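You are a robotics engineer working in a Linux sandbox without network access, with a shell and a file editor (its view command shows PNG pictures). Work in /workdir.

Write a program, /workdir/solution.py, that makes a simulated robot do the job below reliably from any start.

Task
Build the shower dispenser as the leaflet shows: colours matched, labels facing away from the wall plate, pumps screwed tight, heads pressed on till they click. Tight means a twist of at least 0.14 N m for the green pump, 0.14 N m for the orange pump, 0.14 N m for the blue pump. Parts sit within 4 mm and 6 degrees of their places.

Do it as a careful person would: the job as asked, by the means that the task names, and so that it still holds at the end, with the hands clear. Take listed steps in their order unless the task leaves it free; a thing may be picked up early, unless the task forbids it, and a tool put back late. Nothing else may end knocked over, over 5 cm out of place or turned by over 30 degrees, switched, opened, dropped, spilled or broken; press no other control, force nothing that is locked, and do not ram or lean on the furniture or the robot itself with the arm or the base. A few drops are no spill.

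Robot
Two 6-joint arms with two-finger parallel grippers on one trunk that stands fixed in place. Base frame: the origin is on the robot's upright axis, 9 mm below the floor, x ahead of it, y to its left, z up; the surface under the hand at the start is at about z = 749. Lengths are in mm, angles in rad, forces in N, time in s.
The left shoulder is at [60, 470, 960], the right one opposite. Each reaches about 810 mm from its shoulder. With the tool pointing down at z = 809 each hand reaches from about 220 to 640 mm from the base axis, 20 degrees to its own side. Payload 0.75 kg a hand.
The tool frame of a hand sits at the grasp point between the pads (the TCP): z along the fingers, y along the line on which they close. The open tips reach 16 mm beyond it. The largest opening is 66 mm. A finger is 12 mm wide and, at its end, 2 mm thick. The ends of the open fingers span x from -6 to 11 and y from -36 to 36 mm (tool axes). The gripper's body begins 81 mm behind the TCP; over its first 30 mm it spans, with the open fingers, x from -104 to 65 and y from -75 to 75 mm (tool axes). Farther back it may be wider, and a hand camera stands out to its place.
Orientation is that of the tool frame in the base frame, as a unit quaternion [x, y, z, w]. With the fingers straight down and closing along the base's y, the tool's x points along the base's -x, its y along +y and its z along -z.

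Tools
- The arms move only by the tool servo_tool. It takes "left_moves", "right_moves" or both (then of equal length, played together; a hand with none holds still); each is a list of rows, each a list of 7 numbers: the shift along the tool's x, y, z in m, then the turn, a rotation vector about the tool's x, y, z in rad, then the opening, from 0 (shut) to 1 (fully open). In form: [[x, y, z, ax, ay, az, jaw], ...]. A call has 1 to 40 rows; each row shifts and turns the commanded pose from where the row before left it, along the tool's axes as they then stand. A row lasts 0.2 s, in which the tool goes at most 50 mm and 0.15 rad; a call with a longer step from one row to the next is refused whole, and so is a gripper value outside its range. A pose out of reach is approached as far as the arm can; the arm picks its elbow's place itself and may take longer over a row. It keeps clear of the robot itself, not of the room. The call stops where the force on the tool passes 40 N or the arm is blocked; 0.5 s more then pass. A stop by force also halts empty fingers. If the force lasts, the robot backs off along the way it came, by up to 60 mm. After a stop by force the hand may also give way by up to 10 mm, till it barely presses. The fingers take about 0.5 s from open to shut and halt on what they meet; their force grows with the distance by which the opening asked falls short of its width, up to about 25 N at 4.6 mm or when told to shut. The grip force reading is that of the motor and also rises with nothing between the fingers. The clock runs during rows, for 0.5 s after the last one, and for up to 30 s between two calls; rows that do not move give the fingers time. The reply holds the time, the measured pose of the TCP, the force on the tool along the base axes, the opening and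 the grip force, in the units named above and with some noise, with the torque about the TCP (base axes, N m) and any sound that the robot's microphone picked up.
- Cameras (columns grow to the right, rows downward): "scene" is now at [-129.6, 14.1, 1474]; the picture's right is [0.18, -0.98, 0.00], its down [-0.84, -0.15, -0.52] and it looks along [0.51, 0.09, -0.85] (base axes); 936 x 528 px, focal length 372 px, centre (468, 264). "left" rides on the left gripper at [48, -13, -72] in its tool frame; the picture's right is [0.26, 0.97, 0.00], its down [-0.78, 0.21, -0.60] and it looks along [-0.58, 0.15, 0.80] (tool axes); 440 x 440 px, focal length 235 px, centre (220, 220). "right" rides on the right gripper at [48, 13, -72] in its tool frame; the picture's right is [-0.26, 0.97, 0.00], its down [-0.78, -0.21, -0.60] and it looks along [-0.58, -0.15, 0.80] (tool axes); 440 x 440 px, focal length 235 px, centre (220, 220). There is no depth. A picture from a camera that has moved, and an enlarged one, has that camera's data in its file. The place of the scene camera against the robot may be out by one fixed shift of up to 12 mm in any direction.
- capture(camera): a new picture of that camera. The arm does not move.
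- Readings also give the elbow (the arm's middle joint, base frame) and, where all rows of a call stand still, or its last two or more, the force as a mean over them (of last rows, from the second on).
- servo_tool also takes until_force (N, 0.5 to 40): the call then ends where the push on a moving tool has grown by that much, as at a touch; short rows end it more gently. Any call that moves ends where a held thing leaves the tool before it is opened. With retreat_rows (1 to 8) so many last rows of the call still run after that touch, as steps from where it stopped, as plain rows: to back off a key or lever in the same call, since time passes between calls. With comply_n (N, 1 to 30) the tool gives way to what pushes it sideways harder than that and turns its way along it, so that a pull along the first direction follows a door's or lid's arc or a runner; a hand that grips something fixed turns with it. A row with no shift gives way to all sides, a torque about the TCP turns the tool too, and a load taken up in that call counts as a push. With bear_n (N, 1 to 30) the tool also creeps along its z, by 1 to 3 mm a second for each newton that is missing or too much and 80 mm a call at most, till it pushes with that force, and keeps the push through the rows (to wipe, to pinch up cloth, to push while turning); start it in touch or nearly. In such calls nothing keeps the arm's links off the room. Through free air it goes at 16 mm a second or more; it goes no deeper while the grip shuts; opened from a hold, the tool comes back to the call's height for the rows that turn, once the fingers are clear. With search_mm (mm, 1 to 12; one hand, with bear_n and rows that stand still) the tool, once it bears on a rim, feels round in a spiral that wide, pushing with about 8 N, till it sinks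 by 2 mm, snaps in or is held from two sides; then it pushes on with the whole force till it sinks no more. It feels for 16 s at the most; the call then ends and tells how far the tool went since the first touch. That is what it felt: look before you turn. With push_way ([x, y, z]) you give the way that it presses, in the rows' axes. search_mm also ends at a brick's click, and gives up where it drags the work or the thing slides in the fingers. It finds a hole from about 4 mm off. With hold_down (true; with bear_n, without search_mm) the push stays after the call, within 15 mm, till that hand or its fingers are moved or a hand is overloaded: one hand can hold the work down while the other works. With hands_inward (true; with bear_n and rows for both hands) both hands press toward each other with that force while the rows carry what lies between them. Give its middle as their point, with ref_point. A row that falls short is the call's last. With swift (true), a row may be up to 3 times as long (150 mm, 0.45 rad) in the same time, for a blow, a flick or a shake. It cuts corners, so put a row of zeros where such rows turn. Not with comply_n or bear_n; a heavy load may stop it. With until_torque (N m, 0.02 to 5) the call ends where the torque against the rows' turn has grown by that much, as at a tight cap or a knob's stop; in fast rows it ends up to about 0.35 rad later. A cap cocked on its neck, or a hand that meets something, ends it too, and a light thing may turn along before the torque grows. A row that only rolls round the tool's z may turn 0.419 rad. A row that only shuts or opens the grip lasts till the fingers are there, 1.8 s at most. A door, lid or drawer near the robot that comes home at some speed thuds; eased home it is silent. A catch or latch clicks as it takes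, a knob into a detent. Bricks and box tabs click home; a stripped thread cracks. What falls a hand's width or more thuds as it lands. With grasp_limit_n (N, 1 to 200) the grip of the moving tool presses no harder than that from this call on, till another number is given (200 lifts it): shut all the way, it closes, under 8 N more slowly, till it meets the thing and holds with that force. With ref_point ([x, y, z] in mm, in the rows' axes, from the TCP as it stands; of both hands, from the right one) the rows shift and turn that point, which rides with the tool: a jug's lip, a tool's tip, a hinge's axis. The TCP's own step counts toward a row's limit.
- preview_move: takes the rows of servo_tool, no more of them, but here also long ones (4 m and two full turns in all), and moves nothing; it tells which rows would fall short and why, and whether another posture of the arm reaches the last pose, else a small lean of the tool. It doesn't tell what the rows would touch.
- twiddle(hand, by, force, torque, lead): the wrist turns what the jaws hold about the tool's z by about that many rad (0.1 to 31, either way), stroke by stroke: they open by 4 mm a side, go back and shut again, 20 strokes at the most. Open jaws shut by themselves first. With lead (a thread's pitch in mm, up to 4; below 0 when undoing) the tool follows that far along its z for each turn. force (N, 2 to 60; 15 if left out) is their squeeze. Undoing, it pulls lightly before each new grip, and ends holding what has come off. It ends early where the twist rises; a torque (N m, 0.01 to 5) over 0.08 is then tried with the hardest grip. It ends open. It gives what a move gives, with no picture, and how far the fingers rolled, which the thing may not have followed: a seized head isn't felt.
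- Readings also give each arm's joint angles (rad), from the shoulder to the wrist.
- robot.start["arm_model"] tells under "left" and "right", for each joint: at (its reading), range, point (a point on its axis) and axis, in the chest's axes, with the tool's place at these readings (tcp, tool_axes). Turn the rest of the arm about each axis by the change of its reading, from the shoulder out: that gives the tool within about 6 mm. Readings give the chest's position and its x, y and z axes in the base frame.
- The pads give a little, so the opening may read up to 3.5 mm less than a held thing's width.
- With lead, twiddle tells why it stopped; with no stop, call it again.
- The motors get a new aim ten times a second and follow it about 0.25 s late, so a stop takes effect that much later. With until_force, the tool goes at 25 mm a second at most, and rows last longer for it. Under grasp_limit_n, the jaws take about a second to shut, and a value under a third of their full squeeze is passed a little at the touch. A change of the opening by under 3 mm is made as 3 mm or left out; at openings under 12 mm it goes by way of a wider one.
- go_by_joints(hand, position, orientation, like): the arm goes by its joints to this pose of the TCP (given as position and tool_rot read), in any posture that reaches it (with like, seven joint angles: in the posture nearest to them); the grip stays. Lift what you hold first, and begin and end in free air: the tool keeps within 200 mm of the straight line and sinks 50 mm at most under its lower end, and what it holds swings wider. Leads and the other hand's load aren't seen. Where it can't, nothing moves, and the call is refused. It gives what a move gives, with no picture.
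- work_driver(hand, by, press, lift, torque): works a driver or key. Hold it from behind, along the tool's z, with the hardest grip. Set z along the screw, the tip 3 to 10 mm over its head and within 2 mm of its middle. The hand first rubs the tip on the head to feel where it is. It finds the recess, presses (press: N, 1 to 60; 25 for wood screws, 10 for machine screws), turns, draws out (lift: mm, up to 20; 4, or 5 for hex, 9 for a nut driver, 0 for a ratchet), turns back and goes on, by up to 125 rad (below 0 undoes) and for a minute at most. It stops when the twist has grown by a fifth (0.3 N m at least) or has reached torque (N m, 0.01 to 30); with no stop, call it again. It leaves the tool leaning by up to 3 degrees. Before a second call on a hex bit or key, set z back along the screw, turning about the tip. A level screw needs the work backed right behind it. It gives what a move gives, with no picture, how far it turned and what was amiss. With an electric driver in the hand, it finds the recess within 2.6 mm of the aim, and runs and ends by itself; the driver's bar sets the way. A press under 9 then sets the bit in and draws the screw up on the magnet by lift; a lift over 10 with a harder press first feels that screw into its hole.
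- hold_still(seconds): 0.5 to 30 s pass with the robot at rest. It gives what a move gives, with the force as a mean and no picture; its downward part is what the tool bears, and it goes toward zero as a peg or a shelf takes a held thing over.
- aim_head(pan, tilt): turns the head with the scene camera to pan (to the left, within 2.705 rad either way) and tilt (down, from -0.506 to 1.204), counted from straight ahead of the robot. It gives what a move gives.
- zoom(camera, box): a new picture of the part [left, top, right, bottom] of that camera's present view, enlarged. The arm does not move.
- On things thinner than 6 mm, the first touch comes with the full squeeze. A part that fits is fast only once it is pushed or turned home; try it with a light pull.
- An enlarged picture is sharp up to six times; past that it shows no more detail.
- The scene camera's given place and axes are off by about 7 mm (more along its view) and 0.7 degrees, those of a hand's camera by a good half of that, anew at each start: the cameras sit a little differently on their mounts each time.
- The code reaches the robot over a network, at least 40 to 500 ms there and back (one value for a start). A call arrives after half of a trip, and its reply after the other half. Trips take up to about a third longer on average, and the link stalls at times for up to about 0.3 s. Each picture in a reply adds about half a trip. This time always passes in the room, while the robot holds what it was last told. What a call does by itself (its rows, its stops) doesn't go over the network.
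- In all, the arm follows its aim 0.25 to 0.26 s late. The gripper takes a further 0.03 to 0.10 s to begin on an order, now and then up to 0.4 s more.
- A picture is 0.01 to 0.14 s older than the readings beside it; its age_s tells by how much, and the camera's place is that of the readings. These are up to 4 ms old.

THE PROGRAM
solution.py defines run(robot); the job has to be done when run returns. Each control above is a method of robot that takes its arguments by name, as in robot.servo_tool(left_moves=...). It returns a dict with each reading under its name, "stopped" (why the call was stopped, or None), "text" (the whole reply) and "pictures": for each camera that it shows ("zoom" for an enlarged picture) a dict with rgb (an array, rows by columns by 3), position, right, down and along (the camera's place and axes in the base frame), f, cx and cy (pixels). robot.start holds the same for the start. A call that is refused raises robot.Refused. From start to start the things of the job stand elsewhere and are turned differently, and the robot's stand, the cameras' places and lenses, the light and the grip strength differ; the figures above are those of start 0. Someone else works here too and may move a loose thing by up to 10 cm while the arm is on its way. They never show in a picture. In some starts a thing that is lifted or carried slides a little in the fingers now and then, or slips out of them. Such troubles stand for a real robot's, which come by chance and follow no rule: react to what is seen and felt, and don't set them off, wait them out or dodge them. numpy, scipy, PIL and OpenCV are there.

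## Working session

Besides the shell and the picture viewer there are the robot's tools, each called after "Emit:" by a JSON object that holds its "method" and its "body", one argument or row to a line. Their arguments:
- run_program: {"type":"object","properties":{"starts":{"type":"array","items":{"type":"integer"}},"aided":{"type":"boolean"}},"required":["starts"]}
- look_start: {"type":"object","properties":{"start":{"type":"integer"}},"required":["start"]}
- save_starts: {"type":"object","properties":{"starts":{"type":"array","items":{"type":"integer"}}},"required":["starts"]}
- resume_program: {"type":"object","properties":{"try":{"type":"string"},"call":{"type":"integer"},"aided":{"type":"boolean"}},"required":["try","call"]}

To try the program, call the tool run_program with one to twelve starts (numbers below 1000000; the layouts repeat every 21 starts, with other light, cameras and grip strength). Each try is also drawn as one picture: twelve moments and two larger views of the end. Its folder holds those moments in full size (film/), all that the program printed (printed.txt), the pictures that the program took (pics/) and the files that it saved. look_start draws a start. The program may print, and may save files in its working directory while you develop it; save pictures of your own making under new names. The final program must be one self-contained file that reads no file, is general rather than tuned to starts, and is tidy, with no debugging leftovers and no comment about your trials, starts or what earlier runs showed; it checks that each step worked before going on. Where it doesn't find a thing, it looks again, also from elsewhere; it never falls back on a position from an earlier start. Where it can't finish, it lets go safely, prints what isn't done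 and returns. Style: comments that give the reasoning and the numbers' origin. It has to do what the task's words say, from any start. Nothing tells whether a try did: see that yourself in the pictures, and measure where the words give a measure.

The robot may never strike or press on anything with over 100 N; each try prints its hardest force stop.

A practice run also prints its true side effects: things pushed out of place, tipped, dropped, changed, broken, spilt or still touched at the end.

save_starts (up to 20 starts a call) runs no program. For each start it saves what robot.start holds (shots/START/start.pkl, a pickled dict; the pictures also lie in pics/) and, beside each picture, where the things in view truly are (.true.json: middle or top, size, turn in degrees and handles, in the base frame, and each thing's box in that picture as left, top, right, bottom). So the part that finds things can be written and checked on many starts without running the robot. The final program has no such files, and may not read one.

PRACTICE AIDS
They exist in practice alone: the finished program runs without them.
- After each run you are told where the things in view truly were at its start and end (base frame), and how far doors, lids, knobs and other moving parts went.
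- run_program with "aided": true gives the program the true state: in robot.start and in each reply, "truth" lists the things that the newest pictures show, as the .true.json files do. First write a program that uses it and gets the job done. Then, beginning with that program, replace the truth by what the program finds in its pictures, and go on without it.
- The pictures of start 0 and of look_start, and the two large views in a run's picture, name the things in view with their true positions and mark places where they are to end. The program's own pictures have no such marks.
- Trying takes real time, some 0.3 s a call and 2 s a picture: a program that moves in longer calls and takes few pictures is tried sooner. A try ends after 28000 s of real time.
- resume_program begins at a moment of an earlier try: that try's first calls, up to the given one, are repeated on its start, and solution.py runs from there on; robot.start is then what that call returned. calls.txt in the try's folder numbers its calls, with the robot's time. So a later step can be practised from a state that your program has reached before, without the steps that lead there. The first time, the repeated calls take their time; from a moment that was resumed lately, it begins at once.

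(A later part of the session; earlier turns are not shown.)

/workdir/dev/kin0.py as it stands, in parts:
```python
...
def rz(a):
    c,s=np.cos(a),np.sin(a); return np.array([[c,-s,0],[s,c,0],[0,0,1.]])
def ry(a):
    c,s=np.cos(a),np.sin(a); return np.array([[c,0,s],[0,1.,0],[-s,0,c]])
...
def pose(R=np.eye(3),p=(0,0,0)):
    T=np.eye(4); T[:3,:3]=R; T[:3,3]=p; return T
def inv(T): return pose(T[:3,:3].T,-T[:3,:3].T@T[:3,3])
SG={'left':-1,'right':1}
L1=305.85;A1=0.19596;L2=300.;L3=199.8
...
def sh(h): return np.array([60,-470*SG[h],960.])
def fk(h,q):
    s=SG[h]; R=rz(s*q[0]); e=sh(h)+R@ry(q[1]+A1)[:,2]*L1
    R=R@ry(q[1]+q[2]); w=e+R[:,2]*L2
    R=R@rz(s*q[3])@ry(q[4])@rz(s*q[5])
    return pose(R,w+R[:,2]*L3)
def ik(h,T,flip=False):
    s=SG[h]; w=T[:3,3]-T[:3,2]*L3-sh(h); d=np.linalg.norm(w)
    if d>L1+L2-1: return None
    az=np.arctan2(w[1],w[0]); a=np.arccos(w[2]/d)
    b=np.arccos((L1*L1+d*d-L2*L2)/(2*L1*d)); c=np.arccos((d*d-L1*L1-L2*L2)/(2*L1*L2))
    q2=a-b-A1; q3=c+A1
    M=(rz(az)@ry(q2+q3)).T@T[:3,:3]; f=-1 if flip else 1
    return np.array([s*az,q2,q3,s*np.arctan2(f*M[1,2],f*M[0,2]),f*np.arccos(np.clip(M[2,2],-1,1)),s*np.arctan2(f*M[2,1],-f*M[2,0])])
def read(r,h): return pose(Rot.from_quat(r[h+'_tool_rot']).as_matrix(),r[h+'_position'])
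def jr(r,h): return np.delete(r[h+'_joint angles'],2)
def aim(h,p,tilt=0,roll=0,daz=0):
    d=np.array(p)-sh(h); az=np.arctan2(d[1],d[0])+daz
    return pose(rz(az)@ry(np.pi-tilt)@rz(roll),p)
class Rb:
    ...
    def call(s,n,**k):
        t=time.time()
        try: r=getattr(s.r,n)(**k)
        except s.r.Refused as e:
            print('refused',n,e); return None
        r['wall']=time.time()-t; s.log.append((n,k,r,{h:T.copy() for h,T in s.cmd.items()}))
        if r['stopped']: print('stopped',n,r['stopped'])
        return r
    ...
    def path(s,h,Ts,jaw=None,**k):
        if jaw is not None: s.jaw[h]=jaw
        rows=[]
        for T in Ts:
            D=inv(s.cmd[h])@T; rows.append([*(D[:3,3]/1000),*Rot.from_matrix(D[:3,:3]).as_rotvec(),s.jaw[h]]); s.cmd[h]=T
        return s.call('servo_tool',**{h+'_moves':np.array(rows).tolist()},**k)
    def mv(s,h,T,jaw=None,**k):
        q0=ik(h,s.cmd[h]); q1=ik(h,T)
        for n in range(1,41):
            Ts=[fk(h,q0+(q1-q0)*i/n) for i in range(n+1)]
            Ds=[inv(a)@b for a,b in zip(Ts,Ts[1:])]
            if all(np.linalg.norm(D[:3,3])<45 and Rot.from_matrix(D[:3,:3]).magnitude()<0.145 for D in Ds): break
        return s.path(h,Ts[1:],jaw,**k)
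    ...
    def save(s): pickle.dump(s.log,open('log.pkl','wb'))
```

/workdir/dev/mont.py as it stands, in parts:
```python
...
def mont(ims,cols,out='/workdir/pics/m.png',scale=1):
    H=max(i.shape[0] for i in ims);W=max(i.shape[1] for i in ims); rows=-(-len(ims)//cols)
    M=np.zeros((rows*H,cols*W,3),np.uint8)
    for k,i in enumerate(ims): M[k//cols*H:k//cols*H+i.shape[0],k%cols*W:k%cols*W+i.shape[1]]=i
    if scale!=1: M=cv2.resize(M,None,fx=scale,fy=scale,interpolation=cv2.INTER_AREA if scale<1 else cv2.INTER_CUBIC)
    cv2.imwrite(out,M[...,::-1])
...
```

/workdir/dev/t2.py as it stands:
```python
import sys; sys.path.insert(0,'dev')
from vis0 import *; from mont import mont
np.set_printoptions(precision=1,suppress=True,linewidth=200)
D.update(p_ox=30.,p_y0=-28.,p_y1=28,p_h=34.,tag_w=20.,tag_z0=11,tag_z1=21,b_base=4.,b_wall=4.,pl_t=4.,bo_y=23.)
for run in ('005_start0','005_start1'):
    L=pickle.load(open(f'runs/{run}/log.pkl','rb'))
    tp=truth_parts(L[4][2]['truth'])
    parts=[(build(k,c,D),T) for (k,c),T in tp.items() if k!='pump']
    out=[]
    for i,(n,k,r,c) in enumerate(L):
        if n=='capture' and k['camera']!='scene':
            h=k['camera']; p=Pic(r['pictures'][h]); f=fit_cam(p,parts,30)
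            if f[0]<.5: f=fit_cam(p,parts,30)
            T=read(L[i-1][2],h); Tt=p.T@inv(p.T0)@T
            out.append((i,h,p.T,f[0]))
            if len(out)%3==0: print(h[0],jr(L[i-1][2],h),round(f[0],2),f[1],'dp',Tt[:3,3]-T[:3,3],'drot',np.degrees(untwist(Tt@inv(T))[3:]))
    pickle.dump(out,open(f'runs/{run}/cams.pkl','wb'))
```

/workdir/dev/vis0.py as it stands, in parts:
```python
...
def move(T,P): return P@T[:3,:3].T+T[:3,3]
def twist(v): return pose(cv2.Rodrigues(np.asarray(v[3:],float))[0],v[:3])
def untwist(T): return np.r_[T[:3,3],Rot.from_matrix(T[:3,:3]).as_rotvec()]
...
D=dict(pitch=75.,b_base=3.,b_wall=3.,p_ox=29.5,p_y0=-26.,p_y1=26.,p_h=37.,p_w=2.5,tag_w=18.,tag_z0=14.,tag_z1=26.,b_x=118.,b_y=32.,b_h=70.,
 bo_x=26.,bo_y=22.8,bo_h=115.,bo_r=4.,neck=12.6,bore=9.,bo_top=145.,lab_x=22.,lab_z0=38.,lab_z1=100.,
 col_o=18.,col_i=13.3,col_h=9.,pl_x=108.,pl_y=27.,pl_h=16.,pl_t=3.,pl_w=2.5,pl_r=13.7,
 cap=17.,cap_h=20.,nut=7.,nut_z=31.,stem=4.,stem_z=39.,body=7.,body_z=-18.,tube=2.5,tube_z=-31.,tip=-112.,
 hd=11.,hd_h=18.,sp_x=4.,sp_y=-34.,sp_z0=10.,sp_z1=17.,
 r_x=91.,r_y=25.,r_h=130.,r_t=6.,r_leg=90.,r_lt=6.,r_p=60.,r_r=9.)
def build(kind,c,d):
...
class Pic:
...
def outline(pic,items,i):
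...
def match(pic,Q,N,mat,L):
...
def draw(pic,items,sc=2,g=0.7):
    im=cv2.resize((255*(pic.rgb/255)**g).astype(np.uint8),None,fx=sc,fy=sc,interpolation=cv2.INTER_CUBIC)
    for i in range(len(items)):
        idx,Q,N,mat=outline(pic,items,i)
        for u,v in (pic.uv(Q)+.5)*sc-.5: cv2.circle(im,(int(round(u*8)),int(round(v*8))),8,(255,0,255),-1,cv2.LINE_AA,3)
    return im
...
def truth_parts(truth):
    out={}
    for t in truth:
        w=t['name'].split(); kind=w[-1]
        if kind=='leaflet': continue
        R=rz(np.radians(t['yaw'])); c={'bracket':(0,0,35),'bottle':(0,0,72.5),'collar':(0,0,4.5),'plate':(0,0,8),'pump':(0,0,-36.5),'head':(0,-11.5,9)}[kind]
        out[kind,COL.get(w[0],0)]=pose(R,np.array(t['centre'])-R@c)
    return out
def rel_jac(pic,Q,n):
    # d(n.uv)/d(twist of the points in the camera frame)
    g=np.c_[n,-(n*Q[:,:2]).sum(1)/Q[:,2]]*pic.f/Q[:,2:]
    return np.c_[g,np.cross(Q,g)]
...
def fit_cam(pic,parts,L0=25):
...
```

```bash
cd /workdir && sed -i "s/if n=='capture' and k\['camera'\]!='scene':/if n=='capture' and k['camera']!='scene' and L[i-1][0]=='servo_tool':/" dev/t2.py && python3 dev/t2.py | tail -26
cat > dev/ba.py <<'E'
import sys; sys.path.insert(0,'dev')
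from vis0 import *; from mont import mont
import scipy.sparse as sp, json
np.set_printoptions(precision=2,suppress=True,linewidth=200)
D.update(p_ox=30.,p_y0=-28.,p_y1=28,p_h=34.,tag_w=20.,tag_z0=11,tag_z1=21,b_base=4.,b_wall=4.,pl_t=4.,bo_y=23.)
parts=[];cams=[];pics=[]
for run in ('005_start0','005_start1'):
    L=pickle.load(open(f'runs/{run}/log.pkl','rb'))
    tp=truth_parts(L[4][2]['truth']); P=[(build(k,c,D),T) for (k,c),T in tp.items() if k!='pump']
    sc=Pic(L[4][2]['pictures']['scene']); fit_cam(sc,P,12)
    ids=[]
    for (k,c),T in tp.items():
        if k=='pump':
            ctr=move(T,np.array([0,0,-36.5])); best=None; s=build(k,c,D)
            for a in np.radians(np.arange(0,360,1.)):
                R=rz(a)@ry(np.radians(82.5)); T=pose(R,ctr+R[:,2]*36.5); o=outline(sc,[(s,inv(sc.T)@T)],0); v=match(sc,*o[1:],1)[3].max(1).sum()
                if best is None or v>best[0]: best=(v,T)
            T=best[1]
        ids.append(len(parts)); parts.append(dict(k=k,c=c,T=T,T0=T.copy()))
    cams.append(sc.T)
    for n,k,r,c in L[5:20]: pics.append((Pic(r['pictures']['zoom']),len(cams)-1,ids,None))
    for i,h,T,f in pickle.load(open(f'runs/{run}/cams.pkl','rb')):
        if f>.38: cams.append(T); pics.append((Pic(L[i][2]['pictures'][h]),len(cams)-1,ids,(run,i,h)))
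names=[k for k in D if not k.startswith('r_') and k not in('p_w','body_z','tube_z')]
for it,(L,sig) in enumerate([(7,3),(6,2.5),(5,2),(4,1.5),(3,1.2),(3,1),(2,.8),(2,.7)]):
    S={(p['k'],p['c']):build(p['k'],p['c'],D) for p in parts}; dS={}
    for kind in {p['k'] for p in parts}:
        s0=build(kind,1,D); dS[kind]=[]
        for j,nm in enumerate(names):
            s1=build(kind,1,{**D,nm:D[nm]+1e-5}); dP=(s1.P-s0.P)/1e-5; dr=(s1.rho-s0.rho)/1e-5
            if abs(dP).max()+abs(dr).max()>0: dS[kind].append((j,dP,dr))
    nd=len(names); n=nd+6*len(parts)+6*len(cams); H=np.zeros((n,n)); g=np.zeros(n); tot=[]
    for pic,ci,ids,_ in pics:
        pic.T=cams[ci]; items=[(S[parts[i]['k'],parts[i]['c']],inv(pic.T)@parts[i]['T']) for i in ids]
        for a,i in enumerate(ids):
            idx,Q,N,mat=outline(pic,items,a)
            if len(idx)<5: continue
            zf=1.6 if pic.f>1000 and it<6 else 1
            uv,nn,off,w=match(pic,Q,N,mat,int(L*zf)); p=w*np.exp(-off**2/2/(sig*zf)**2); W=p.sum(1); y=(p*off).sum(1)/(W+1e-9); W=W/(W+.15)
            if pic.f/Q[:,2].mean()<0.7: W=W*.1
            Jc=rel_jac(pic,Q,nn); T=items[a][1]; gl=Jc[:,:3]@T[:3,:3]; Jp=np.c_[gl,np.cross(move(inv(T),Q),gl)]
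            ds=dS[parts[i]['k']]; Jd=np.array([(gl*dP[idx]).sum(1)+(Jc[:,:3]*N).sum(1)*dr[idx] for j,dP,dr in ds]).T
            J=np.c_[Jd,Jp,Jc]; ix=np.r_[[j for j,_,_ in ds],nd+6*i+np.arange(6),nd+6*len(parts)+6*ci+np.arange(6)]
            H[np.ix_(ix,ix)]+=J.T@(J*W[:,None]); g[ix]+=J.T@(W*y); tot.append((W.sum(),len(W),(W*y*y).sum()))
    pr=np.r_[[1e5 if k in('b_x','pl_x','bo_top','b_h','pl_h','cap_h') else .3 for k in names],np.zeros(6*len(parts)),np.tile([.01]*3+[100]*3,len(cams))]
    for i,p in enumerate(parts):
        w=np.array([.1,.1,.1,100,100,1e6]) if p['k']=='pump' else np.array([10,10,1e4,1e9,1e9,1e8 if p['k']=='collar' else 4e4])
        pr[nd+6*i:nd+6*i+6]=w; g[nd+6*i:nd+6*i+6]+=w*untwist(inv(p['T'])@p['T0'])
    x=np.linalg.solve(H+np.diag(pr),g)
    for j,nm in enumerate(names): D[nm]+=x[j]
    for i,p in enumerate(parts): p['T']=p['T']@twist(x[nd+6*i:][:6])
    for i in range(len(cams)): cams[i]=cams[i]@inv(twist(x[nd+6*len(parts)+6*i:][:6]))
    t=np.sum(tot,0); print(it,t[0]/t[1],np.sqrt(t[2]/t[0]),flush=True)
print({k:round(float(v),2) for k,v in D.items()}); json.dump(D,open('dev/dims.json','w'))
pickle.dump((parts,[(cams[ci],pic.T0,ids,tag) for pic,ci,ids,tag in pics]),open('dev/ba.pkl','wb'))
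ims=[]
for j,(x,y) in ((0,(400,290)),(5,(468,190)),(10,(468,300)),(11,(468,264))):
    pic,ci,ids,_=pics[j]; pic.T=cams[ci]; ims.append(draw(pic,[(S[parts[i]['k'],parts[i]['c']],inv(pic.T)@parts[i]['T']) for i in ids])[2*y-300:2*y+300,2*x-400:2*x+400])
mont(ims,2)
E
time python3 dev/ba.py
```

```text
r [0.9 0.2 1.6 0.1 1.3 1.6] 0.63 503 dp [-2.2  4.1  3.5] drot [-0.6 -1.7 -1.5]
r [ 0.9  0.3  1.4 -0.2  1.2  1.8] 0.59 359 dp [-1.6  4.7  5.7] drot [ 0.2 -1.  -1.1]
r [ 0.3  0.3  1.3 -0.   1.5 -1.6] 0.61 1488 dp [ 0.1 -1.4  5.5] drot [-0.8 -0.7 -1.3]
r [ 0.6 -0.1  1.8 -0.   1.4 -0.7] 0.69 1739 dp [-1.4 -0.5  5.2] drot [-0.5 -1.2 -1.2]
r [ 0.3  0.4  1.3  0.   1.4 -0.8] 0.47 1001 dp [-1.3 -0.7  5.7] drot [-0.7 -0.8 -1.2]
r [0.7 0.2 1.7 0.  1.3 1. ] 0.88 163 dp [7.4 3.6 8. ] drot [-0.4  1.2 -1.4]
r [ 0.6  0.   1.8  0.   1.3 -1.3] 0.41 1536 dp [ 0.1 -0.7  4.9] drot [-0.6 -1.  -1.1]
r [ 0.9  0.3  1.6 -0.   1.3 -0.2] 0.51 1620 dp [-1.4  0.1  4.1] drot [-0.1 -1.3 -1.1]
r [ 0.8  0.6  0.9 -0.   1.7  1.5] 0.62 387 dp [-12.8   1.7   6.3] drot [-0.2 -4.1 -1.6]
l [ 0.6  0.4  1.4 -0.2  1.2 -1.1] 0.47 1089 dp [ 3.4  2.3 -0.2] drot [-0.6  1.6  1.9]
l [ 0.4  0.4  1.1  0.   1.6 -0.5] 0.43 1260 dp [0.9 1.8 0.6] drot [-0.5  1.   1.8]
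l [ 0.7 -0.1  2.1 -0.   1.1  0.5] 0.49 976 dp [-0.9  5.5 -2.5] drot [-0.9  0.6  2.1]
l [0.9 0.2 1.5 0.  1.5 0.8] 0.57 1437 dp [-1.2  6.7 -1.3] drot [-0.8  0.6  1.7]
l [ 0.7  0.5  1.  -0.   1.7 -1.3] 0.55 1070 dp [ 2.8  1.2 -0.1] drot [-0.1  1.5  1.6]
l [ 0.4  0.2  1.8  0.1  1.1 -1.7] 0.43 1311 dp [2.  0.2 0.1] drot [-0.4  1.5  1.8]
l [ 0.7  0.4  1.2  0.   1.6 -0.6] 0.56 1324 dp [ 2.8  3.9 -0.8] drot [-0.7  1.4  1.6]
l [ 0.7  0.3  1.3 -0.   1.5 -1.7] 0.47 905 dp [ 1.9  1.1 -0.6] drot [-0.1  1.4  1.8]
r [0.9 0.2 1.6 0.1 1.3 1.6] 0.59 628 dp [-1.  -3.7  3.2] drot [0.6 0.7 3.6]
r [ 0.9  0.3  1.4 -0.2  1.2  1.8] 0.62 416 dp [-0.7 -3.1  0. ] drot [-1.   1.   3.3]
r [ 0.3  0.3  1.3  0.   1.5 -1.6] 0.49 1562 dp [3.1 1.2 0.1] drot [2.7 0.2 3.9]
r [ 0.6 -0.1  1.8 -0.   1.4 -0.7] 0.6 1627 dp [ 3.  -1.2  0.1] drot [2.4 0.6 3.7]
r [ 0.3  0.4  1.3 -0.   1.4 -0.8] 0.34 1391 dp [ 4.3 -1.5  3.3] drot [2.2 0.1 3.8]
r [0.7 0.2 1.7 0.  1.3 1. ] 0.58 303 dp [ 4.9 -2.3  3.4] drot [0.8 2.3 3.2]
r [ 0.6  0.   1.9 -0.   1.3 -1.3] 0.41 1346 dp [ 3.5  0.5 -0.1] drot [2.5 1.1 3.5]
r [ 0.9  0.3  1.5  0.   1.3 -0.2] 0.47 1509 dp [ 2.8 -2.7  1.9] drot [2.1 0.7 3.6]
r [ 0.8  0.6  0.9 -0.   1.7  1.5] 0.79 471 dp [ 1.3 -1.6  2. ] drot [0.6 1.3 4.1]
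0 0.3260311414311078 1.3965675046073427
1 0.3279756109534201 0.8946911018447538
2 0.3268920810927301 0.7354485341112497
3 0.3186473864815048 0.6158287113121944
4 0.3114964619599643 0.5444533844506175
5 0.3056583744065923 0.4912972667267976
6 0.29386244357482233 0.43703966613136247
7 0.28858791558982455 0.40732966119500547
{'pitch': 75.12, 'b_base': 1.5, 'b_wall': -0.02, 'p_ox': 30.34, 'p_y0': -28.57, 'p_y1': 26.32, 'p_h': 32.89, 'p_w': 2.5, 'tag_w': 20.01, 'tag_z0': 10.69, 'tag_z1': 22.57, 'b_x': 118.01, 'b_y': 29.15, 'b_h': 69.99, 'bo_x': 25.71, 'bo_y': 22.76, 'bo_h': 115.03, 'bo_r': 3.67, 'neck': 11.99, 'bore': 8.31, 'bo_top': 144.99, 'lab_x': 22.1, 'lab_z0': 39.19, 'lab_z1': 105.73, 'col_o': 18.89, 'col_i': 12.62, 'col_h': 8.53, 'pl_x': 108.01, 'pl_y': 26.97, 'pl_h': 16.0, 'pl_t': 0.05, 'pl_w': 0.0, 'pl_r': 13.41, 'cap': 16.96, 'cap_h': 19.96, 'nut': 6.79, 'nut_z': 30.41, 'stem': 3.42, 'stem_z': 39.27, 'body': 6.63, 'body_z': -18.0, 'tube': 2.13, 'tube_z': -31.0, 'tip': -111.18, 'hd': 10.74, 'hd_h': 17.97, 'sp_x': 3.88, 'sp_y': -34.03, 'sp_z0': 11.77, 'sp_z1': 17.19, 'r_x': 91.0, 'r_y': 25.0, 'r_h': 130.0, 'r_t': 6.0, 'r_leg': 90.0, 'r_lt': 6.0, 'r_p': 60.0, 'r_r': 9.0}
real	0m23.867s
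user	0m24.046s
sys	0m0.388s
```

View /workdir/pics/m.png

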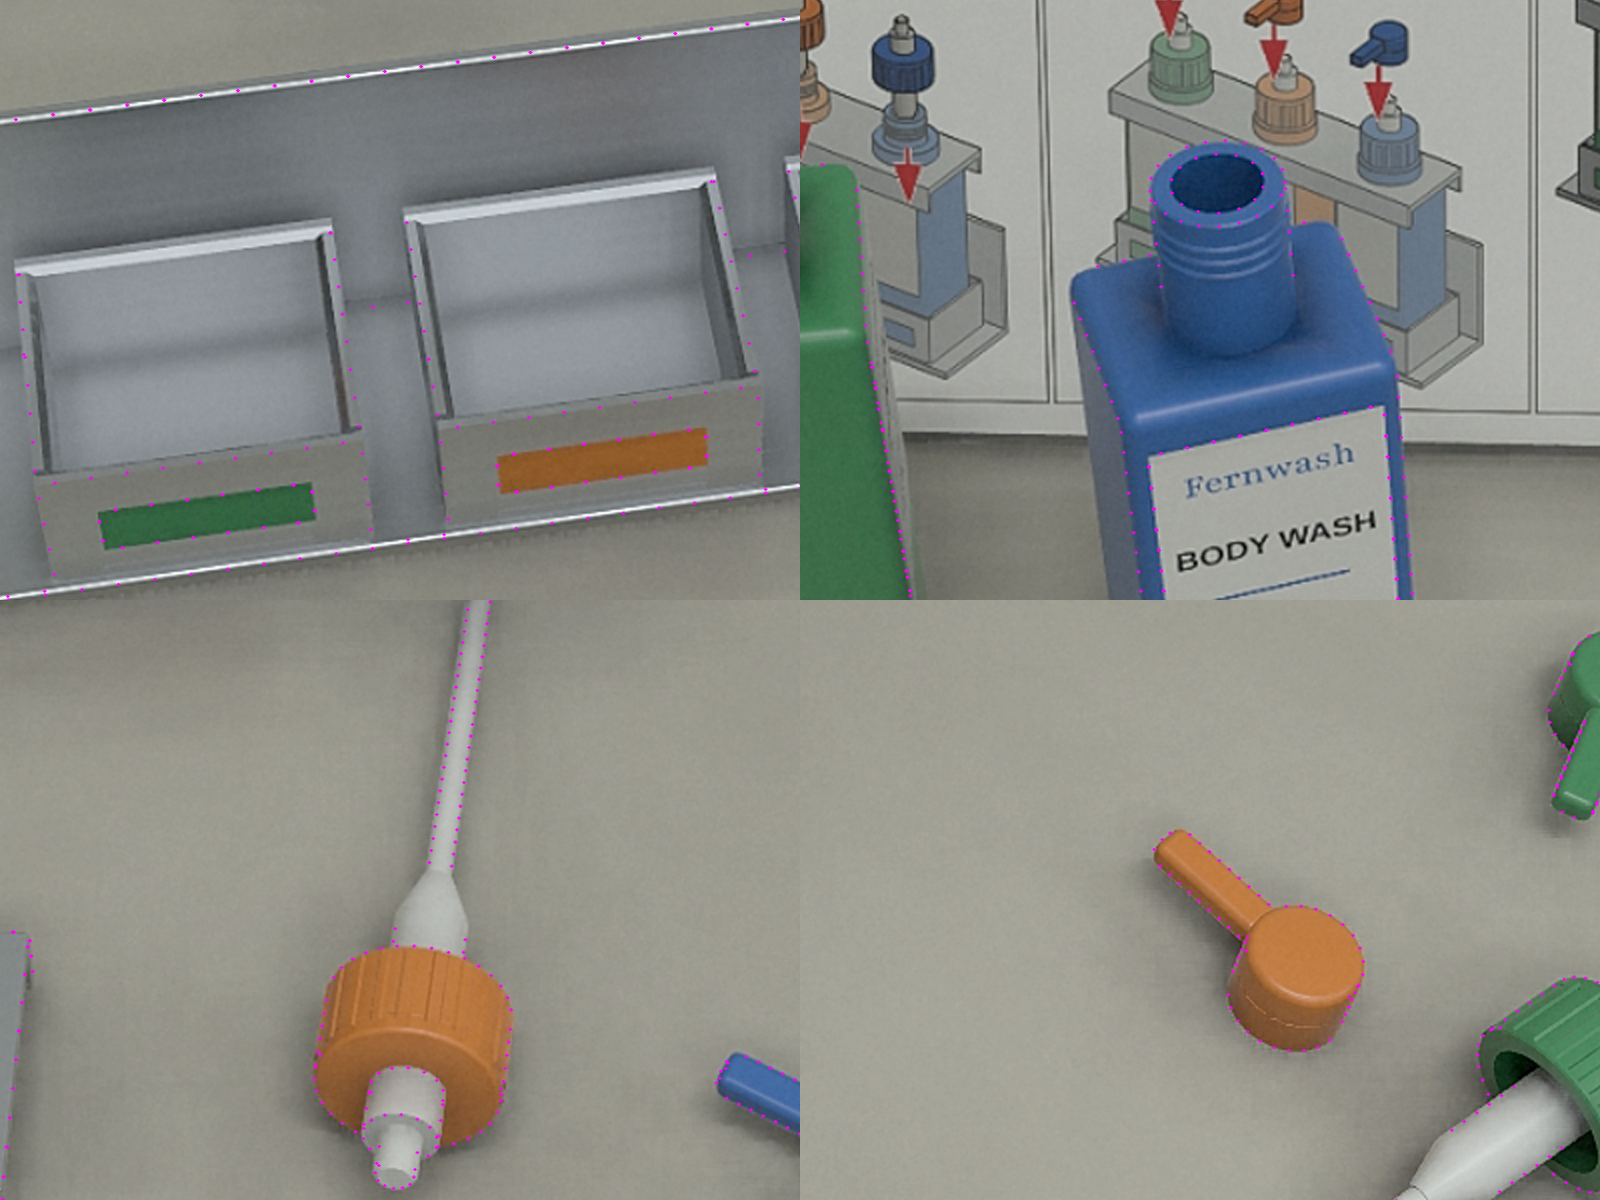

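```bash
cd /workdir && cat > dev/t3.py <<'E'
import sys; sys.path.insert(0,'dev')
from vis0 import *
from scipy.optimize import least_squares
np.set_printoptions(precision=2,suppress=True,linewidth=200)
parts,cams=pickle.load(open('dev/ba.pkl','rb'))
def frames(h,q):
    s=SG[h]; R1=rz(s*q[0]); e=sh(h)+R1@ry(q[1]+A1)[:,2]*L1; R3=R1@ry(q[1]+q[2]); w=e+R3[:,2]*L2; R4=R3@rz(s*q[3]); R=R4@ry(q[4])@rz(s*q[5])
    return np.array([sh(h),sh(h),e,w,w,w]),np.array([[0,0,s],R1[:,1],R1[:,1],s*R3[:,2],R4[:,1],s*R[:,2]]),pose(R,w+R[:,2]*L3)
def grav(h,q):
    P,A,T=frames(h,q); M=[((P[1]+P[2])/2,.8,2),((P[2]+P[3])/2,.75,3),(move(T,np.array([-10,0,-110])),.8,6)]
    t=np.zeros(6)
    for p,m,n in M: t[:n]+=(np.cross(p-P,[0,0,-9.81e-3*m])*A).sum(1)[:n]
    return t
if __name__=='__main__':
  for run in('005_start0','005_start1'):
    L=pickle.load(open(f'runs/{run}/log.pkl','rb'))
    for h in SG:
        X=[]
        mount=np.mean([untwist(inv(read(L[tag[1]-1][2],h))@T0) for T,T0,ids,tag in cams if tag and tag[0]==run and tag[2]==h],0); M=twist(mount)
        for T,T0,ids,tag in cams:
            if tag and tag[0]==run and tag[2]==h:
                q=ik(h,T0@inv(M)); qc=ik(h,L[tag[1]][3][h]); qp=ik(h,L[tag[1]-2][3][h])
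                X.append((q,grav(h,q),np.sign(qc-qp),T))
        print(run,h,len(X),mount.round(4).tolist())
        def res(x,use):
            x=x*use; r=[]
            for q,g,sg,T in X:
                Tm=fk(h,q+np.radians(x[:6]+x[12:18]*g+x[18:24]*sg)); Tm[:3,3]-=sh(h); Tm=twist(np.r_[x[24:27],np.radians(x[27:30])])@Tm; Tm[:3,3]+=sh(h)
                Tm=Tm@M@twist(np.r_[x[6:9],np.radians(x[9:12])])
                e=untwist(inv(Tm@inv(M))@T@inv(M)); r.append(np.r_[e[:3],np.degrees(e[3:])*3])
            return np.array(r)
        for nm,use in(('mount',np.r_[[0]*6,[1]*6,[0]*18]),('+off',np.r_[[1]*12,[0]*18]),('+grav',np.r_[[1]*18,[0]*12]),('+lash',np.r_[[1]*24,[0]*6]),('+base',np.ones(30))):
            s=least_squares(lambda x:np.r_[res(x,use).ravel(),x*.1],np.zeros(30),loss='soft_l1',f_scale=.5)
            print(' ',nm,np.median(abs(res(s.x,use)),0)*1.48/[1,1,1,3,3,3])
            if nm in('+lash',): print(s.x.reshape(-1,6)[:4])
E
python3 dev/t3.py
cat > dev/t4.py <<'E'
from t3 import *
for run in('005_start0','005_start1'):
    L=pickle.load(open(f'runs/{run}/log.pkl','rb'))
    for h in SG:
        X=[]
        for i,(n,k,r,c) in enumerate(L):
            if n=='servo_tool' and h+'_moves' in k:
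                q=ik(h,read(r,h)); qc=ik(h,c[h]); qp=ik(h,L[i-1][3][h])
                if abs(qc-qp).max()>0.01: X.append((q-qc,grav(h,q),np.sign(qc-qp)*(abs(qc-qp)>.01),q-jr(r,h)))
        X=np.array(X); print(run,h,'ik-read',X[:,3].mean(0)*1e3,X[:,3].std(0)*1e3)
        for j in range(6):
            A=np.c_[X[:,1,j],X[:,2,j],np.ones(len(X))]; c=np.linalg.lstsq(A,X[:,0,j]*1e3,rcond=1e-6)[0]; print('  j',j,c,(A@c-X[:,0,j]*1e3).std().round(2),end='')
        print()
E
python3 dev/t4.py
```

```text
005_start0 left 26 [47.1645, -12.5656, -72.509, -0.5427, -0.4181, 1.2651]
  mount [1.72 2.18 0.7  1.76 0.67 0.49]
  +off [1.32 0.97 1.17 0.18 0.13 0.05]
  +grav [1.06 1.35 0.51 0.12 0.12 0.05]
  +lash [1.01 1.04 0.55 0.12 0.12 0.08]
[[ 0.33  1.71 -0.13 -1.97  1.83  0.86]
 [-1.49  1.5  -2.32 -0.38 -0.45  0.13]
 [-0.   -0.09 -0.35 -0.97  0.32  0.16]
 [-0.06 -0.02 -0.03 -0.03 -0.04 -0.01]]
  +base [0.33 0.73 0.43 0.16 0.1  0.05]
005_start0 right 21 [47.616, 13.1902, -72.062, -0.4479, -0.5825, 1.7602]
  mount [0.84 1.22 0.85 1.01 1.08 0.24]
  +off [1.25 0.31 0.72 0.14 0.08 0.07]
  +grav [1.19 0.22 0.33 0.07 0.13 0.08]
  +lash [1.12 0.23 0.36 0.06 0.21 0.09]
[[ 0.57 -0.48  0.75 -1.18 -0.59  1.51]
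 [ 1.13  1.19 -5.42 -0.16 -0.18  0.48]
 [-0.    0.05 -0.14  0.11  0.51 -0.15]
 [ 0.04 -0.01 -0.    0.06  0.02  0.04]]
  +base [0.44 0.47 0.37 0.09 0.12 0.07]
005_start1 left 24 [47.0908, -12.5814, -72.6085, -0.5436, -0.4182, 1.2646]
  mount [1.6  1.22 0.56 0.64 1.25 0.27]
  +off [0.69 0.42 0.62 0.09 0.1  0.05]
  +grav [0.61 0.33 0.5  0.09 0.12 0.04]
  +lash [0.65 0.27 0.46 0.1  0.12 0.05]
[[-0.72  0.42  0.02  1.02  0.65 -0.58]
 [ 2.78  1.12  0.23  0.    0.46 -1.59]
 [-0.   -0.02 -0.09 -0.26  0.09 -0.61]
 [ 0.   -0.03 -0.01 -0.03 -0.01  0.01]]
  +base [0.23 0.36 0.4  0.09 0.1  0.05]
005_start1 right 25 [47.5955, 13.2361, -72.0589, -0.4489, -0.5825, 1.7596]
  mount [2.18 1.34 1.15 1.07 2.3  0.45]
  +off [1.32 0.95 1.25 0.16 0.13 0.05]
  +grav [1.12 0.94 1.08 0.19 0.18 0.06]
  +lash [0.97 1.03 1.04 0.19 0.19 0.06]
[[-1.14  0.4   1.23  2.17 -0.43 -4.51]
 [-3.82  2.46 -2.07 -0.46  0.29 -0.71]
 [ 0.   -0.06 -0.27 -0.49 -0.99  0.34]
 [ 0.01 -0.03 -0.11 -0.01 -0.12  0.  ]]
  +base [0.67 0.43 0.52 0.17 0.16 0.07]
005_start0 left ik-read [-0.02 -0.09 -0.39  0.25 -0.06  0.95] [0.81 1.15 1.95 1.37 1.5  1.25]
  j 0 [ 0.   -1.47 -0.69] 3.57  j 1 [  1.71 -13.89   7.22] 8.49  j 2 [-21.99 -13.08  82.92] 14.38  j 3 [ 8.77 -4.23  0.27] 1.98  j 4 [23.93 -7.07 -2.23] 7.31  j 5 [-102.84   -4.6    -4.16] 4.17
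005_start0 right ik-read [ 0.06 -0.07  0.06  0.18 -0.48  0.07] [0.97 0.92 1.56 1.38 1.48 1.63]
  j 0 [ 0.   -0.13 -0.65] 3.55  j 1 [-0.2  -9.51 15.27] 5.48  j 2 [-13.41  -9.93  53.34] 8.66  j 3 [11.6  -3.33  0.51] 2.75  j 4 [26.39 -4.39  0.24] 5.2  j 5 [186.02  -4.44  -4.02] 3.41
005_start1 left ik-read [-0.29 -0.16  0.27  0.6  -0.39  0.42] [0.79 0.99 1.26 1.16 1.11 1.34]
  j 0 [ 0.   -1.21 -0.88] 3.45  j 1 [  1.02 -12.12   9.91] 4.62  j 2 [  6.82  -9.   -13.79] 6.83  j 3 [11.33 -4.86  0.2 ] 2.16  j 4 [12.24 -4.94 -3.05] 3.67  j 5 [-14.71  -5.75  -3.42] 3.41
005_start1 right ik-read [ 0.22 -0.09  0.09 -0.27 -0.09  1.27] [0.59 0.83 1.42 1.08 1.13 1.49]
  j 0 [ 0.   -0.19 -0.56] 2.63  j 1 [  1.35 -12.3    5.07] 4.04  j 2 [  1.04 -10.77   6.01] 6.2  j 3 [18.64 -3.11 -0.78] 2.98  j 4 [24.   -4.14 -0.25] 4.44  j 5 [-35.72  -3.55  -2.94] 2.97
```

```bash
cd /workdir && cat > dev/t4.py <<'E'
from t3 import *
np.set_printoptions(precision=1,suppress=True,linewidth=200,formatter={'float':lambda x:'%5.1f'%x})
for run in('005_start0',):
    L=pickle.load(open(f'runs/{run}/log.pkl','rb'))
    for h in ['left']:
        for i,(n,k,r,c) in enumerate(L):
            if n=='servo_tool' and h+'_moves' in k:
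                q=ik(h,read(r,h)); qc=ik(h,c[h]); qp=ik(h,L[i-1][3][h]); P,A,T=frames(h,q)
                tau=(np.cross((T[:3,3]-P)/1000,r[h+'_ft_force'])*A).sum(1)+A@r[h+'_wrist_torque']
                print('%2d'%len(k[h+'_moves']),(qc-qp)*10,(q-qc)*1e3,tau*[1,1,1,10,10,10],T[:3,3]-c[h][:3,3])
E
python3 dev/t4.py
```

```text
19 [ 14.5  10.1  -9.0  -0.0  -1.1 -10.2] [ 10.5  17.8  -1.8   0.7  11.8   7.6] [  0.6   1.5   4.9   1.2  40.2   0.4] [ -5.5  -2.7  -8.9]
18 [ -0.4  -8.1  11.3   0.0  -3.2  25.6] [  2.0  21.9  -2.2   0.4   7.2  -6.3] [  0.2   0.1  -3.6   2.4 -22.3   0.2] [ -1.1   0.0  -5.9]
14 [ -0.7   5.1  -7.0  -1.6   0.1 -19.0] [  1.7   6.0  10.0   3.5   5.0   4.6] [ -0.6   1.1   4.3   2.1  26.8   0.6] [ -3.6   0.8  -6.5]
15 [  0.4  -1.9   2.5   1.6   1.2  21.3] [ -5.9  29.9  -2.7  -3.0  -2.9 -11.9] [ -0.1   0.1  -4.4  -1.3 -34.6  -0.2] [  3.0   1.4 -11.3]
14 [  2.6  -0.5   1.1   0.0  -0.6 -17.0] [ -7.3  26.3   2.7   2.2   3.0  -1.9] [ -0.1   0.1  -4.1  -0.7 -25.6   0.0] [  0.9   2.7 -10.9]
 6 [ -4.9   2.6  -6.2  -0.0   3.6   2.0] [ -0.3  11.8   7.0  -2.3   3.1  -2.1] [ -0.3   1.4   4.4  -0.5  29.2  -0.1] [ -0.8   1.0  -7.6]
 2 [ -1.1   1.0  -0.1  -0.1  -1.0  -3.4] [  1.5  12.6  -0.8  -0.5  10.8   4.2] [ -0.1   1.1   4.2  -0.6  32.8  -0.0] [ -1.8  -0.1  -6.0]
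 7 [  4.7  -6.8  10.7  -2.6  -9.8   1.4] [  0.9  23.0  -7.5   5.6  12.0  -8.0] [ -0.3   0.3  -2.9  -1.5 -15.4   0.8] [  0.2  -0.7  -7.5]
12 [ -0.9   0.8  -0.7   2.6   6.0  12.0] [  3.5   5.8  15.0  -3.9  -8.5  -7.5] [ -0.0   0.7   3.5  -1.4  16.2  -0.1] [ -2.7   1.9  -5.8]
 6 [  1.9   5.0  -9.6   0.0   4.6   8.9] [ -0.1   9.7  21.7  -0.1 -16.2  -1.7] [  0.0   1.3   4.2   0.7  26.5  -0.2] [ -0.2   0.3 -11.0]
 4 [ -3.1  -0.3   0.7  -0.0  -0.4  -5.8] [ -1.5  35.2   0.1  -1.4   2.9   1.2] [ -0.1  -0.4  -5.0  -1.3 -37.8  -0.1] [  1.6   0.1 -16.2]
 4 [  2.8  -2.1   2.7   0.0  -0.6   0.0] [ -9.1  41.1 -15.7   3.3   4.1  -7.0] [  0.1  -0.3  -4.3  -0.3 -27.9  -0.1] [  5.8  -2.0 -11.9]
 5 [  1.7  -1.8   5.7  -1.9  -7.4   6.5] [ -5.7  28.9  -9.2  11.1  12.0 -15.9] [ -0.0   0.1  -3.6  -0.7 -20.4   1.0] [  0.8   0.6  -9.2]
14 [ -6.9   6.6 -11.1   1.9   8.0 -26.4] [  0.1   6.9  19.3  -6.2 -11.5   1.0] [ -0.2   1.8   5.1  -2.1  37.6  -0.5] [ -1.1   1.7  -9.4]
 5 [  4.0  -1.4   0.1   0.0   1.3  -1.7] [ -1.5  41.5  -2.7   1.3   5.4  -3.3] [ -0.2   2.8   0.9  -1.5  -9.3   0.6] [  2.0  -1.1 -19.5]
 6 [ -4.8  -2.7   4.3   0.0  -1.6  -7.0] [  2.0  34.9  -7.6  -1.3   2.4   6.0] [ -0.0  -0.2  -4.3  -0.1 -31.7  -0.1] [  3.2  -1.4 -12.5]
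28 [  5.3   5.1  -6.9  -0.0   1.8  45.8] [ -2.6   1.1  28.8  -0.1  -9.8 -10.3] [ -0.1   1.9   4.8  -0.8  43.6  -0.1] [ -0.8   2.8  -9.1]
28 [ -3.6  -6.0  10.8   1.0  -6.0 -42.6] [  1.7  30.0  -5.7  -4.8   8.4  -2.3] [ -0.0   0.2  -3.8   0.1 -25.5  -0.5] [ -0.2   0.2 -10.6]
 8 [ -0.4  -1.0   0.1  -1.0   2.0  10.5] [  1.1  29.1  -2.4  -0.9  -4.6  -7.9] [ -0.0   0.2  -3.5   1.0 -27.4   0.3] [  2.0  -1.1  -9.7]
 8 [  5.1   2.1  -0.2   4.9  -6.2  -2.5] [ -7.6   2.8  15.5  -1.4  12.2 -12.4] [  0.5   0.1   3.3  -4.8  21.3  -0.9] [ -1.6   6.8  -7.8]
 6 [ -2.1   1.4  -6.0  -4.9   9.0   3.4] [  0.5   5.1  19.4   4.8 -12.8  -5.8] [  0.2   1.0   4.3   1.6  29.3  -0.5] [ -1.4  -0.3  -8.2]
 5 [ -3.4  -0.7   0.8  -0.0  -0.0  -9.9] [ -0.9  35.6   0.8  -1.3  -6.0   0.4] [  0.1  -0.6  -5.1   0.6 -36.8  -0.5] [  3.5  -0.6 -16.2]
 2 [  1.1  -1.5   2.3   0.0  -0.8   1.5] [ -2.2  39.8 -10.9  -0.3   2.4 -11.4] [  0.2  -0.5  -4.4  -0.1 -28.3   0.0] [  4.5  -1.1 -12.9]
 5 [  2.6   1.8  -1.5   0.0  -0.3  -3.5] [  2.3  10.1  15.2  -1.0  -2.9   2.5] [ -0.0   0.9   4.1  -0.8  29.8   0.2] [ -2.5   1.1  -9.0]
 5 [  1.6   6.5 -10.0   0.0   3.5   4.9] [  2.3 -26.4  89.6  -0.5 -38.9  -4.9] [  0.3   3.2   4.5   1.1  42.9  -0.2] [ -3.3   2.2 -11.0]
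 8 [ -1.6  -8.5  14.8  -0.0  -6.3   7.4] [  2.7  25.8  -2.1  -1.1   6.5 -10.3] [  0.2  -0.1  -4.2   2.3 -25.7   0.3] [ -1.5   0.2  -9.1]
12 [ -0.5   0.4  -1.7   2.1   2.4  15.8] [ -0.1   6.8  17.3  -6.3  -6.4 -12.2] [  0.4   1.0   4.2  -4.4  21.3  -0.4] [ -1.8   3.1  -7.6]
 1 [  0.0   0.0   0.0   0.0   0.0   0.0] [  0.0   8.2  15.0  -6.2  -5.9  -8.1] [  0.5   1.0   4.1  -3.3  19.7  -0.2] [ -1.4   2.7  -7.5]
 1 [  0.0   0.0   0.0  -0.0   0.0   0.0] [ -1.5   8.6  12.4  -2.2  -2.1 -11.8] [  0.4   0.3   2.5  -1.8  15.7   0.1] [ -1.5   2.5  -6.7]
 1 [  0.0   0.0   0.0   0.0   0.0   0.0] [ -1.5   8.6  12.4  -2.2  -2.1 -11.8] [  0.3  -0.1   2.2  -2.4  16.0   0.1] [ -1.5   2.5  -6.7]
11 [  0.0   0.0   0.0  -0.0   0.0 -15.7] [ -2.6   9.4  12.4  -0.4  -4.6  -2.4] [  0.3   0.6   4.0  -4.2  22.4   0.1] [ -1.0   2.2  -7.0]
 1 [  0.0   0.0   0.0   0.0   0.0  -0.0] [ -2.3   9.8  12.2  -0.6  -4.7  -3.7] [  0.5   0.5   3.6  -2.8  19.8   0.0] [ -1.0   2.1  -7.1]
11 [  0.0   0.0   0.0  -0.0   0.0 -15.7] [ -2.9  10.0  12.4  -2.6  -3.1   1.3] [  0.1   0.2   1.3  -2.5   7.8  -0.2] [ -0.9   2.8  -7.3]
 1 [  0.0   0.0   0.0   0.0   0.0  -0.0] [ -2.1  11.2  10.7  -4.2  -0.9  -1.7] [  0.1   0.3   0.8  -1.8   5.5  -0.0] [ -0.9   2.8  -7.3]
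20 [-14.1  -5.1   2.1  -2.1   1.9  13.5] [ -0.4  14.1   3.3   4.9  -4.9 -12.1] [ -0.1  -0.2  -3.5   0.7 -23.8  -0.2] [  2.1   0.7  -4.6]
```

```bash
cd /workdir && cat dev/kin0.py > solution.py; cat >> solution.py <<'E'
def run(robot):
    R=Rb(robot); rng=np.random.default_rng(1)
    def both(Q):
        rows={}
        for h in SG:
            rows[h+'_moves']=[]
            for q in Q:
                T=fk(h,q); D=inv(R.cmd[h])@T; rows[h+'_moves'].append(np.array([*(D[:3,3]/1000),*Rot.from_matrix(D[:3,:3]).as_rotvec(),1]).tolist()); R.cmd[h]=T
        return R.call('servo_tool',**rows)
    for p,tilt in (((330,200,950),0),((520,170,950),0),((330,450,950),0),((600,170,950),0.8),((380,200,1060),0)):
        for h in SG: R.mv(h,aim(h,[p[0],-SG[h]*p[1],p[2]],tilt))
        q0=ik('left',R.cmd['left']); q=q0.copy()
        for k in range(9):
            while True:
                d=rng.choice([-1,1],6)*rng.uniform(.05,.07,6)
                if abs(q+d-q0).max()<.1 and fk('left',q+d)[2,3]>935: break
            both([q+d*f for f in (.3,.6,.85,.96,1)]); q=q+d
            d=np.sign(d)*.004; both([q+d]); q=q+d
            if k%3==0: both([q]*3)
            if k%3==1:
                for i in range(5): q=q-d*[.5,1.5,1.5,1,1,1]; both([q])
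    R.save()
E
cat > dev/t4.py <<'E'
from t3 import *
import glob
np.set_printoptions(precision=1,suppress=True,linewidth=200,formatter={'float':lambda x:'%5.1f'%x})
for run in sorted(glob.glob('runs/006*/log.pkl')):
    L=pickle.load(open(run,'rb'))
    for h in SG:
        G=[]
        for i,(n,k,r,c) in enumerate(L):
            if n=='servo_tool' and h+'_moves' in k:
                if len(k)==1: G.append([]); continue
                q=ik(h,read(r,h)); qc=ik(h,c[h]); qp=ik(h,L[i-1][3][h])
                G[-1].append((qc-qp,q-qc,q-ik(h,read(L[i-1][2],h)),grav(h,q),jr(r,h)-qc))
        print(run,h)
        for g in G:
            g=np.array(g); big=np.flatnonzero(abs(g[:,0,0])>.03); X=g[big+1]
            m=lambda s,f:np.array([f(X[X[:,0,j]*s>0,4,j]*1e3) for j in range(6)])
            print(' g',X[:,3].mean(0)[[1,2,4]],'mid',(m(1,np.mean)+m(-1,np.mean))/2,'half',(m(-1,np.mean)-m(1,np.mean))/2,'sd',(m(1,np.std)+m(-1,np.std))/2)
    if 'start1' in run:
        for x in G[0][:19]: print(x[0]*1e3,x[1]*1e3,x[2]*1e3)
E
```

```text
(no output)
```

Emit:
{"method": "run_program", "body": {
  "starts": [1,5]
}}

```text
start 1: the program ran to its end; ended at 205 s after 190 calls; force stops 0; side effects: none; picture: runs/006_start1/film.png
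truly, at the start (base frame, mm): dispenser bracket middle [586.0, -101.0, 776.0], turned 116.0 degrees; shampoo bottle middle [566.0, 360.0, 813.0], turned -20.0 degrees; green collar middle [632.0, 240.0, 745.0], turned -168.0 degrees; conditioner bottle middle [548.0, 80.0, 813.0], turned 163.0 degrees; orange collar middle [399.0, 301.0, 745.0], turned -175.0 degrees; body wash bottle middle [451.0, 124.0, 813.0], turned -92.0 degrees; blue collar middle [309.0, 330.0, 745.0], turned 23.0 degrees; neck plate middle [304.0, 81.0, 749.0], turned -86.0 degrees; green pump middle [375.0, -308.0, 752.0], turned 152.0 degrees; green pump head middle [465.0, -212.0, 750.0], turned -39.0 degrees; orange pump middle [365.0, -185.0, 753.0], turned -89.0 degrees; orange pump head middle [455.0, -275.0, 750.0], turned 73.0 degrees; blue pump middle [330.0, -366.0, 752.0], turned 133.0 degrees; blue pump head middle [406.0, -26.0, 750.0], turned 151.0 degrees; dispenser leaflet middle [789.0, -147.0, 873.0], turned -88.0 degrees
truly, at the end (base frame, mm): dispenser bracket middle [586.0, -101.0, 776.0], turned 116.0 degrees; shampoo bottle middle [566.0, 360.0, 813.0], turned -20.0 degrees; green collar middle [632.0, 240.0, 745.0], turned -168.0 degrees; conditioner bottle middle [548.0, 80.0, 813.0], turned 163.0 degrees; orange collar middle [399.0, 301.0, 745.0], turned -175.0 degrees; body wash bottle middle [451.0, 124.0, 813.0], turned -92.0 degrees; blue collar middle [309.0, 330.0, 745.0], turned 23.0 degrees; neck plate middle [304.0, 81.0, 749.0], turned -86.0 degrees; green pump middle [375.0, -308.0, 752.0], turned 152.0 degrees; green pump head middle [465.0, -212.0, 750.0], turned -39.0 degrees; orange pump middle [365.0, -185.0, 753.0], turned -89.0 degrees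; orange pump head middle [455.0, -275.0, 750.0], turned 73.0 degrees; blue pump middle [330.0, -366.0, 752.0], turned 133.0 degrees; blue pump head middle [406.0, -26.0, 750.0], turned 151.0 degrees

start 5: the program ran to its end; ended at 235 s after 190 calls; force stops 0; side effects: none; picture: runs/006_start5/film.png
truly, at the start (base frame, mm): dispenser bracket middle [400.0, 127.0, 767.0], turned 148.0 degrees; shampoo bottle middle [582.0, 125.0, 804.0], turned 141.0 degrees; green collar middle [598.0, 265.0, 736.0], turned -168.0 degrees; conditioner bottle middle [569.0, 468.0, 804.0], turned -14.0 degrees; orange collar middle [309.0, 450.0, 736.0], turned -38.0 degrees; body wash bottle middle [387.0, 565.0, 804.0], turned -153.0 degrees; blue collar middle [388.0, 306.0, 736.0], turned 55.0 degrees; neck plate middle [420.0, -124.0, 740.0], turned 10.0 degrees; green pump middle [538.0, -438.0, 744.0], turned 157.0 degrees; green pump head middle [417.0, -381.0, 741.0], turned 25.0 degrees; orange pump middle [383.0, -166.0, 750.0], turned -112.0 degrees; orange pump head middle [360.0, -16.0, 741.0], turned 97.0 degrees; blue pump middle [483.0, -402.0, 744.0], turned 126.0 degrees; blue pump head middle [554.0, -336.0, 741.0], turned 120.0 degrees
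truly, at the end (base frame, mm): dispenser bracket middle [400.0, 127.0, 767.0], turned 148.0 degrees; shampoo bottle middle [582.0, 125.0, 804.0], turned 141.0 degrees; green collar middle [598.0, 265.0, 736.0], turned -168.0 degrees; conditioner bottle middle [569.0, 468.0, 804.0], turned -14.0 degrees; orange collar middle [309.0, 450.0, 736.0], turned -38.0 degrees; body wash bottle middle [387.0, 565.0, 804.0], turned -153.0 degrees; blue collar middle [388.0, 306.0, 736.0], turned 55.0 degrees; neck plate middle [420.0, -124.0, 740.0], turned 10.0 degrees; green pump middle [538.0, -438.0, 744.0], turned 157.0 degrees; green pump head middle [417.0, -381.0, 741.0], turned 25.0 degrees; orange pump middle [383.0, -166.0, 750.0], turned -112.0 degrees; orange pump head middle [360.0, -16.0, 741.0], turned 97.0 degrees; blue pump middle [483.0, -402.0, 744.0], turned 126.0 degrees; blue pump head middle [554.0, -336.0, 741.0], turned 120.0 degrees
```

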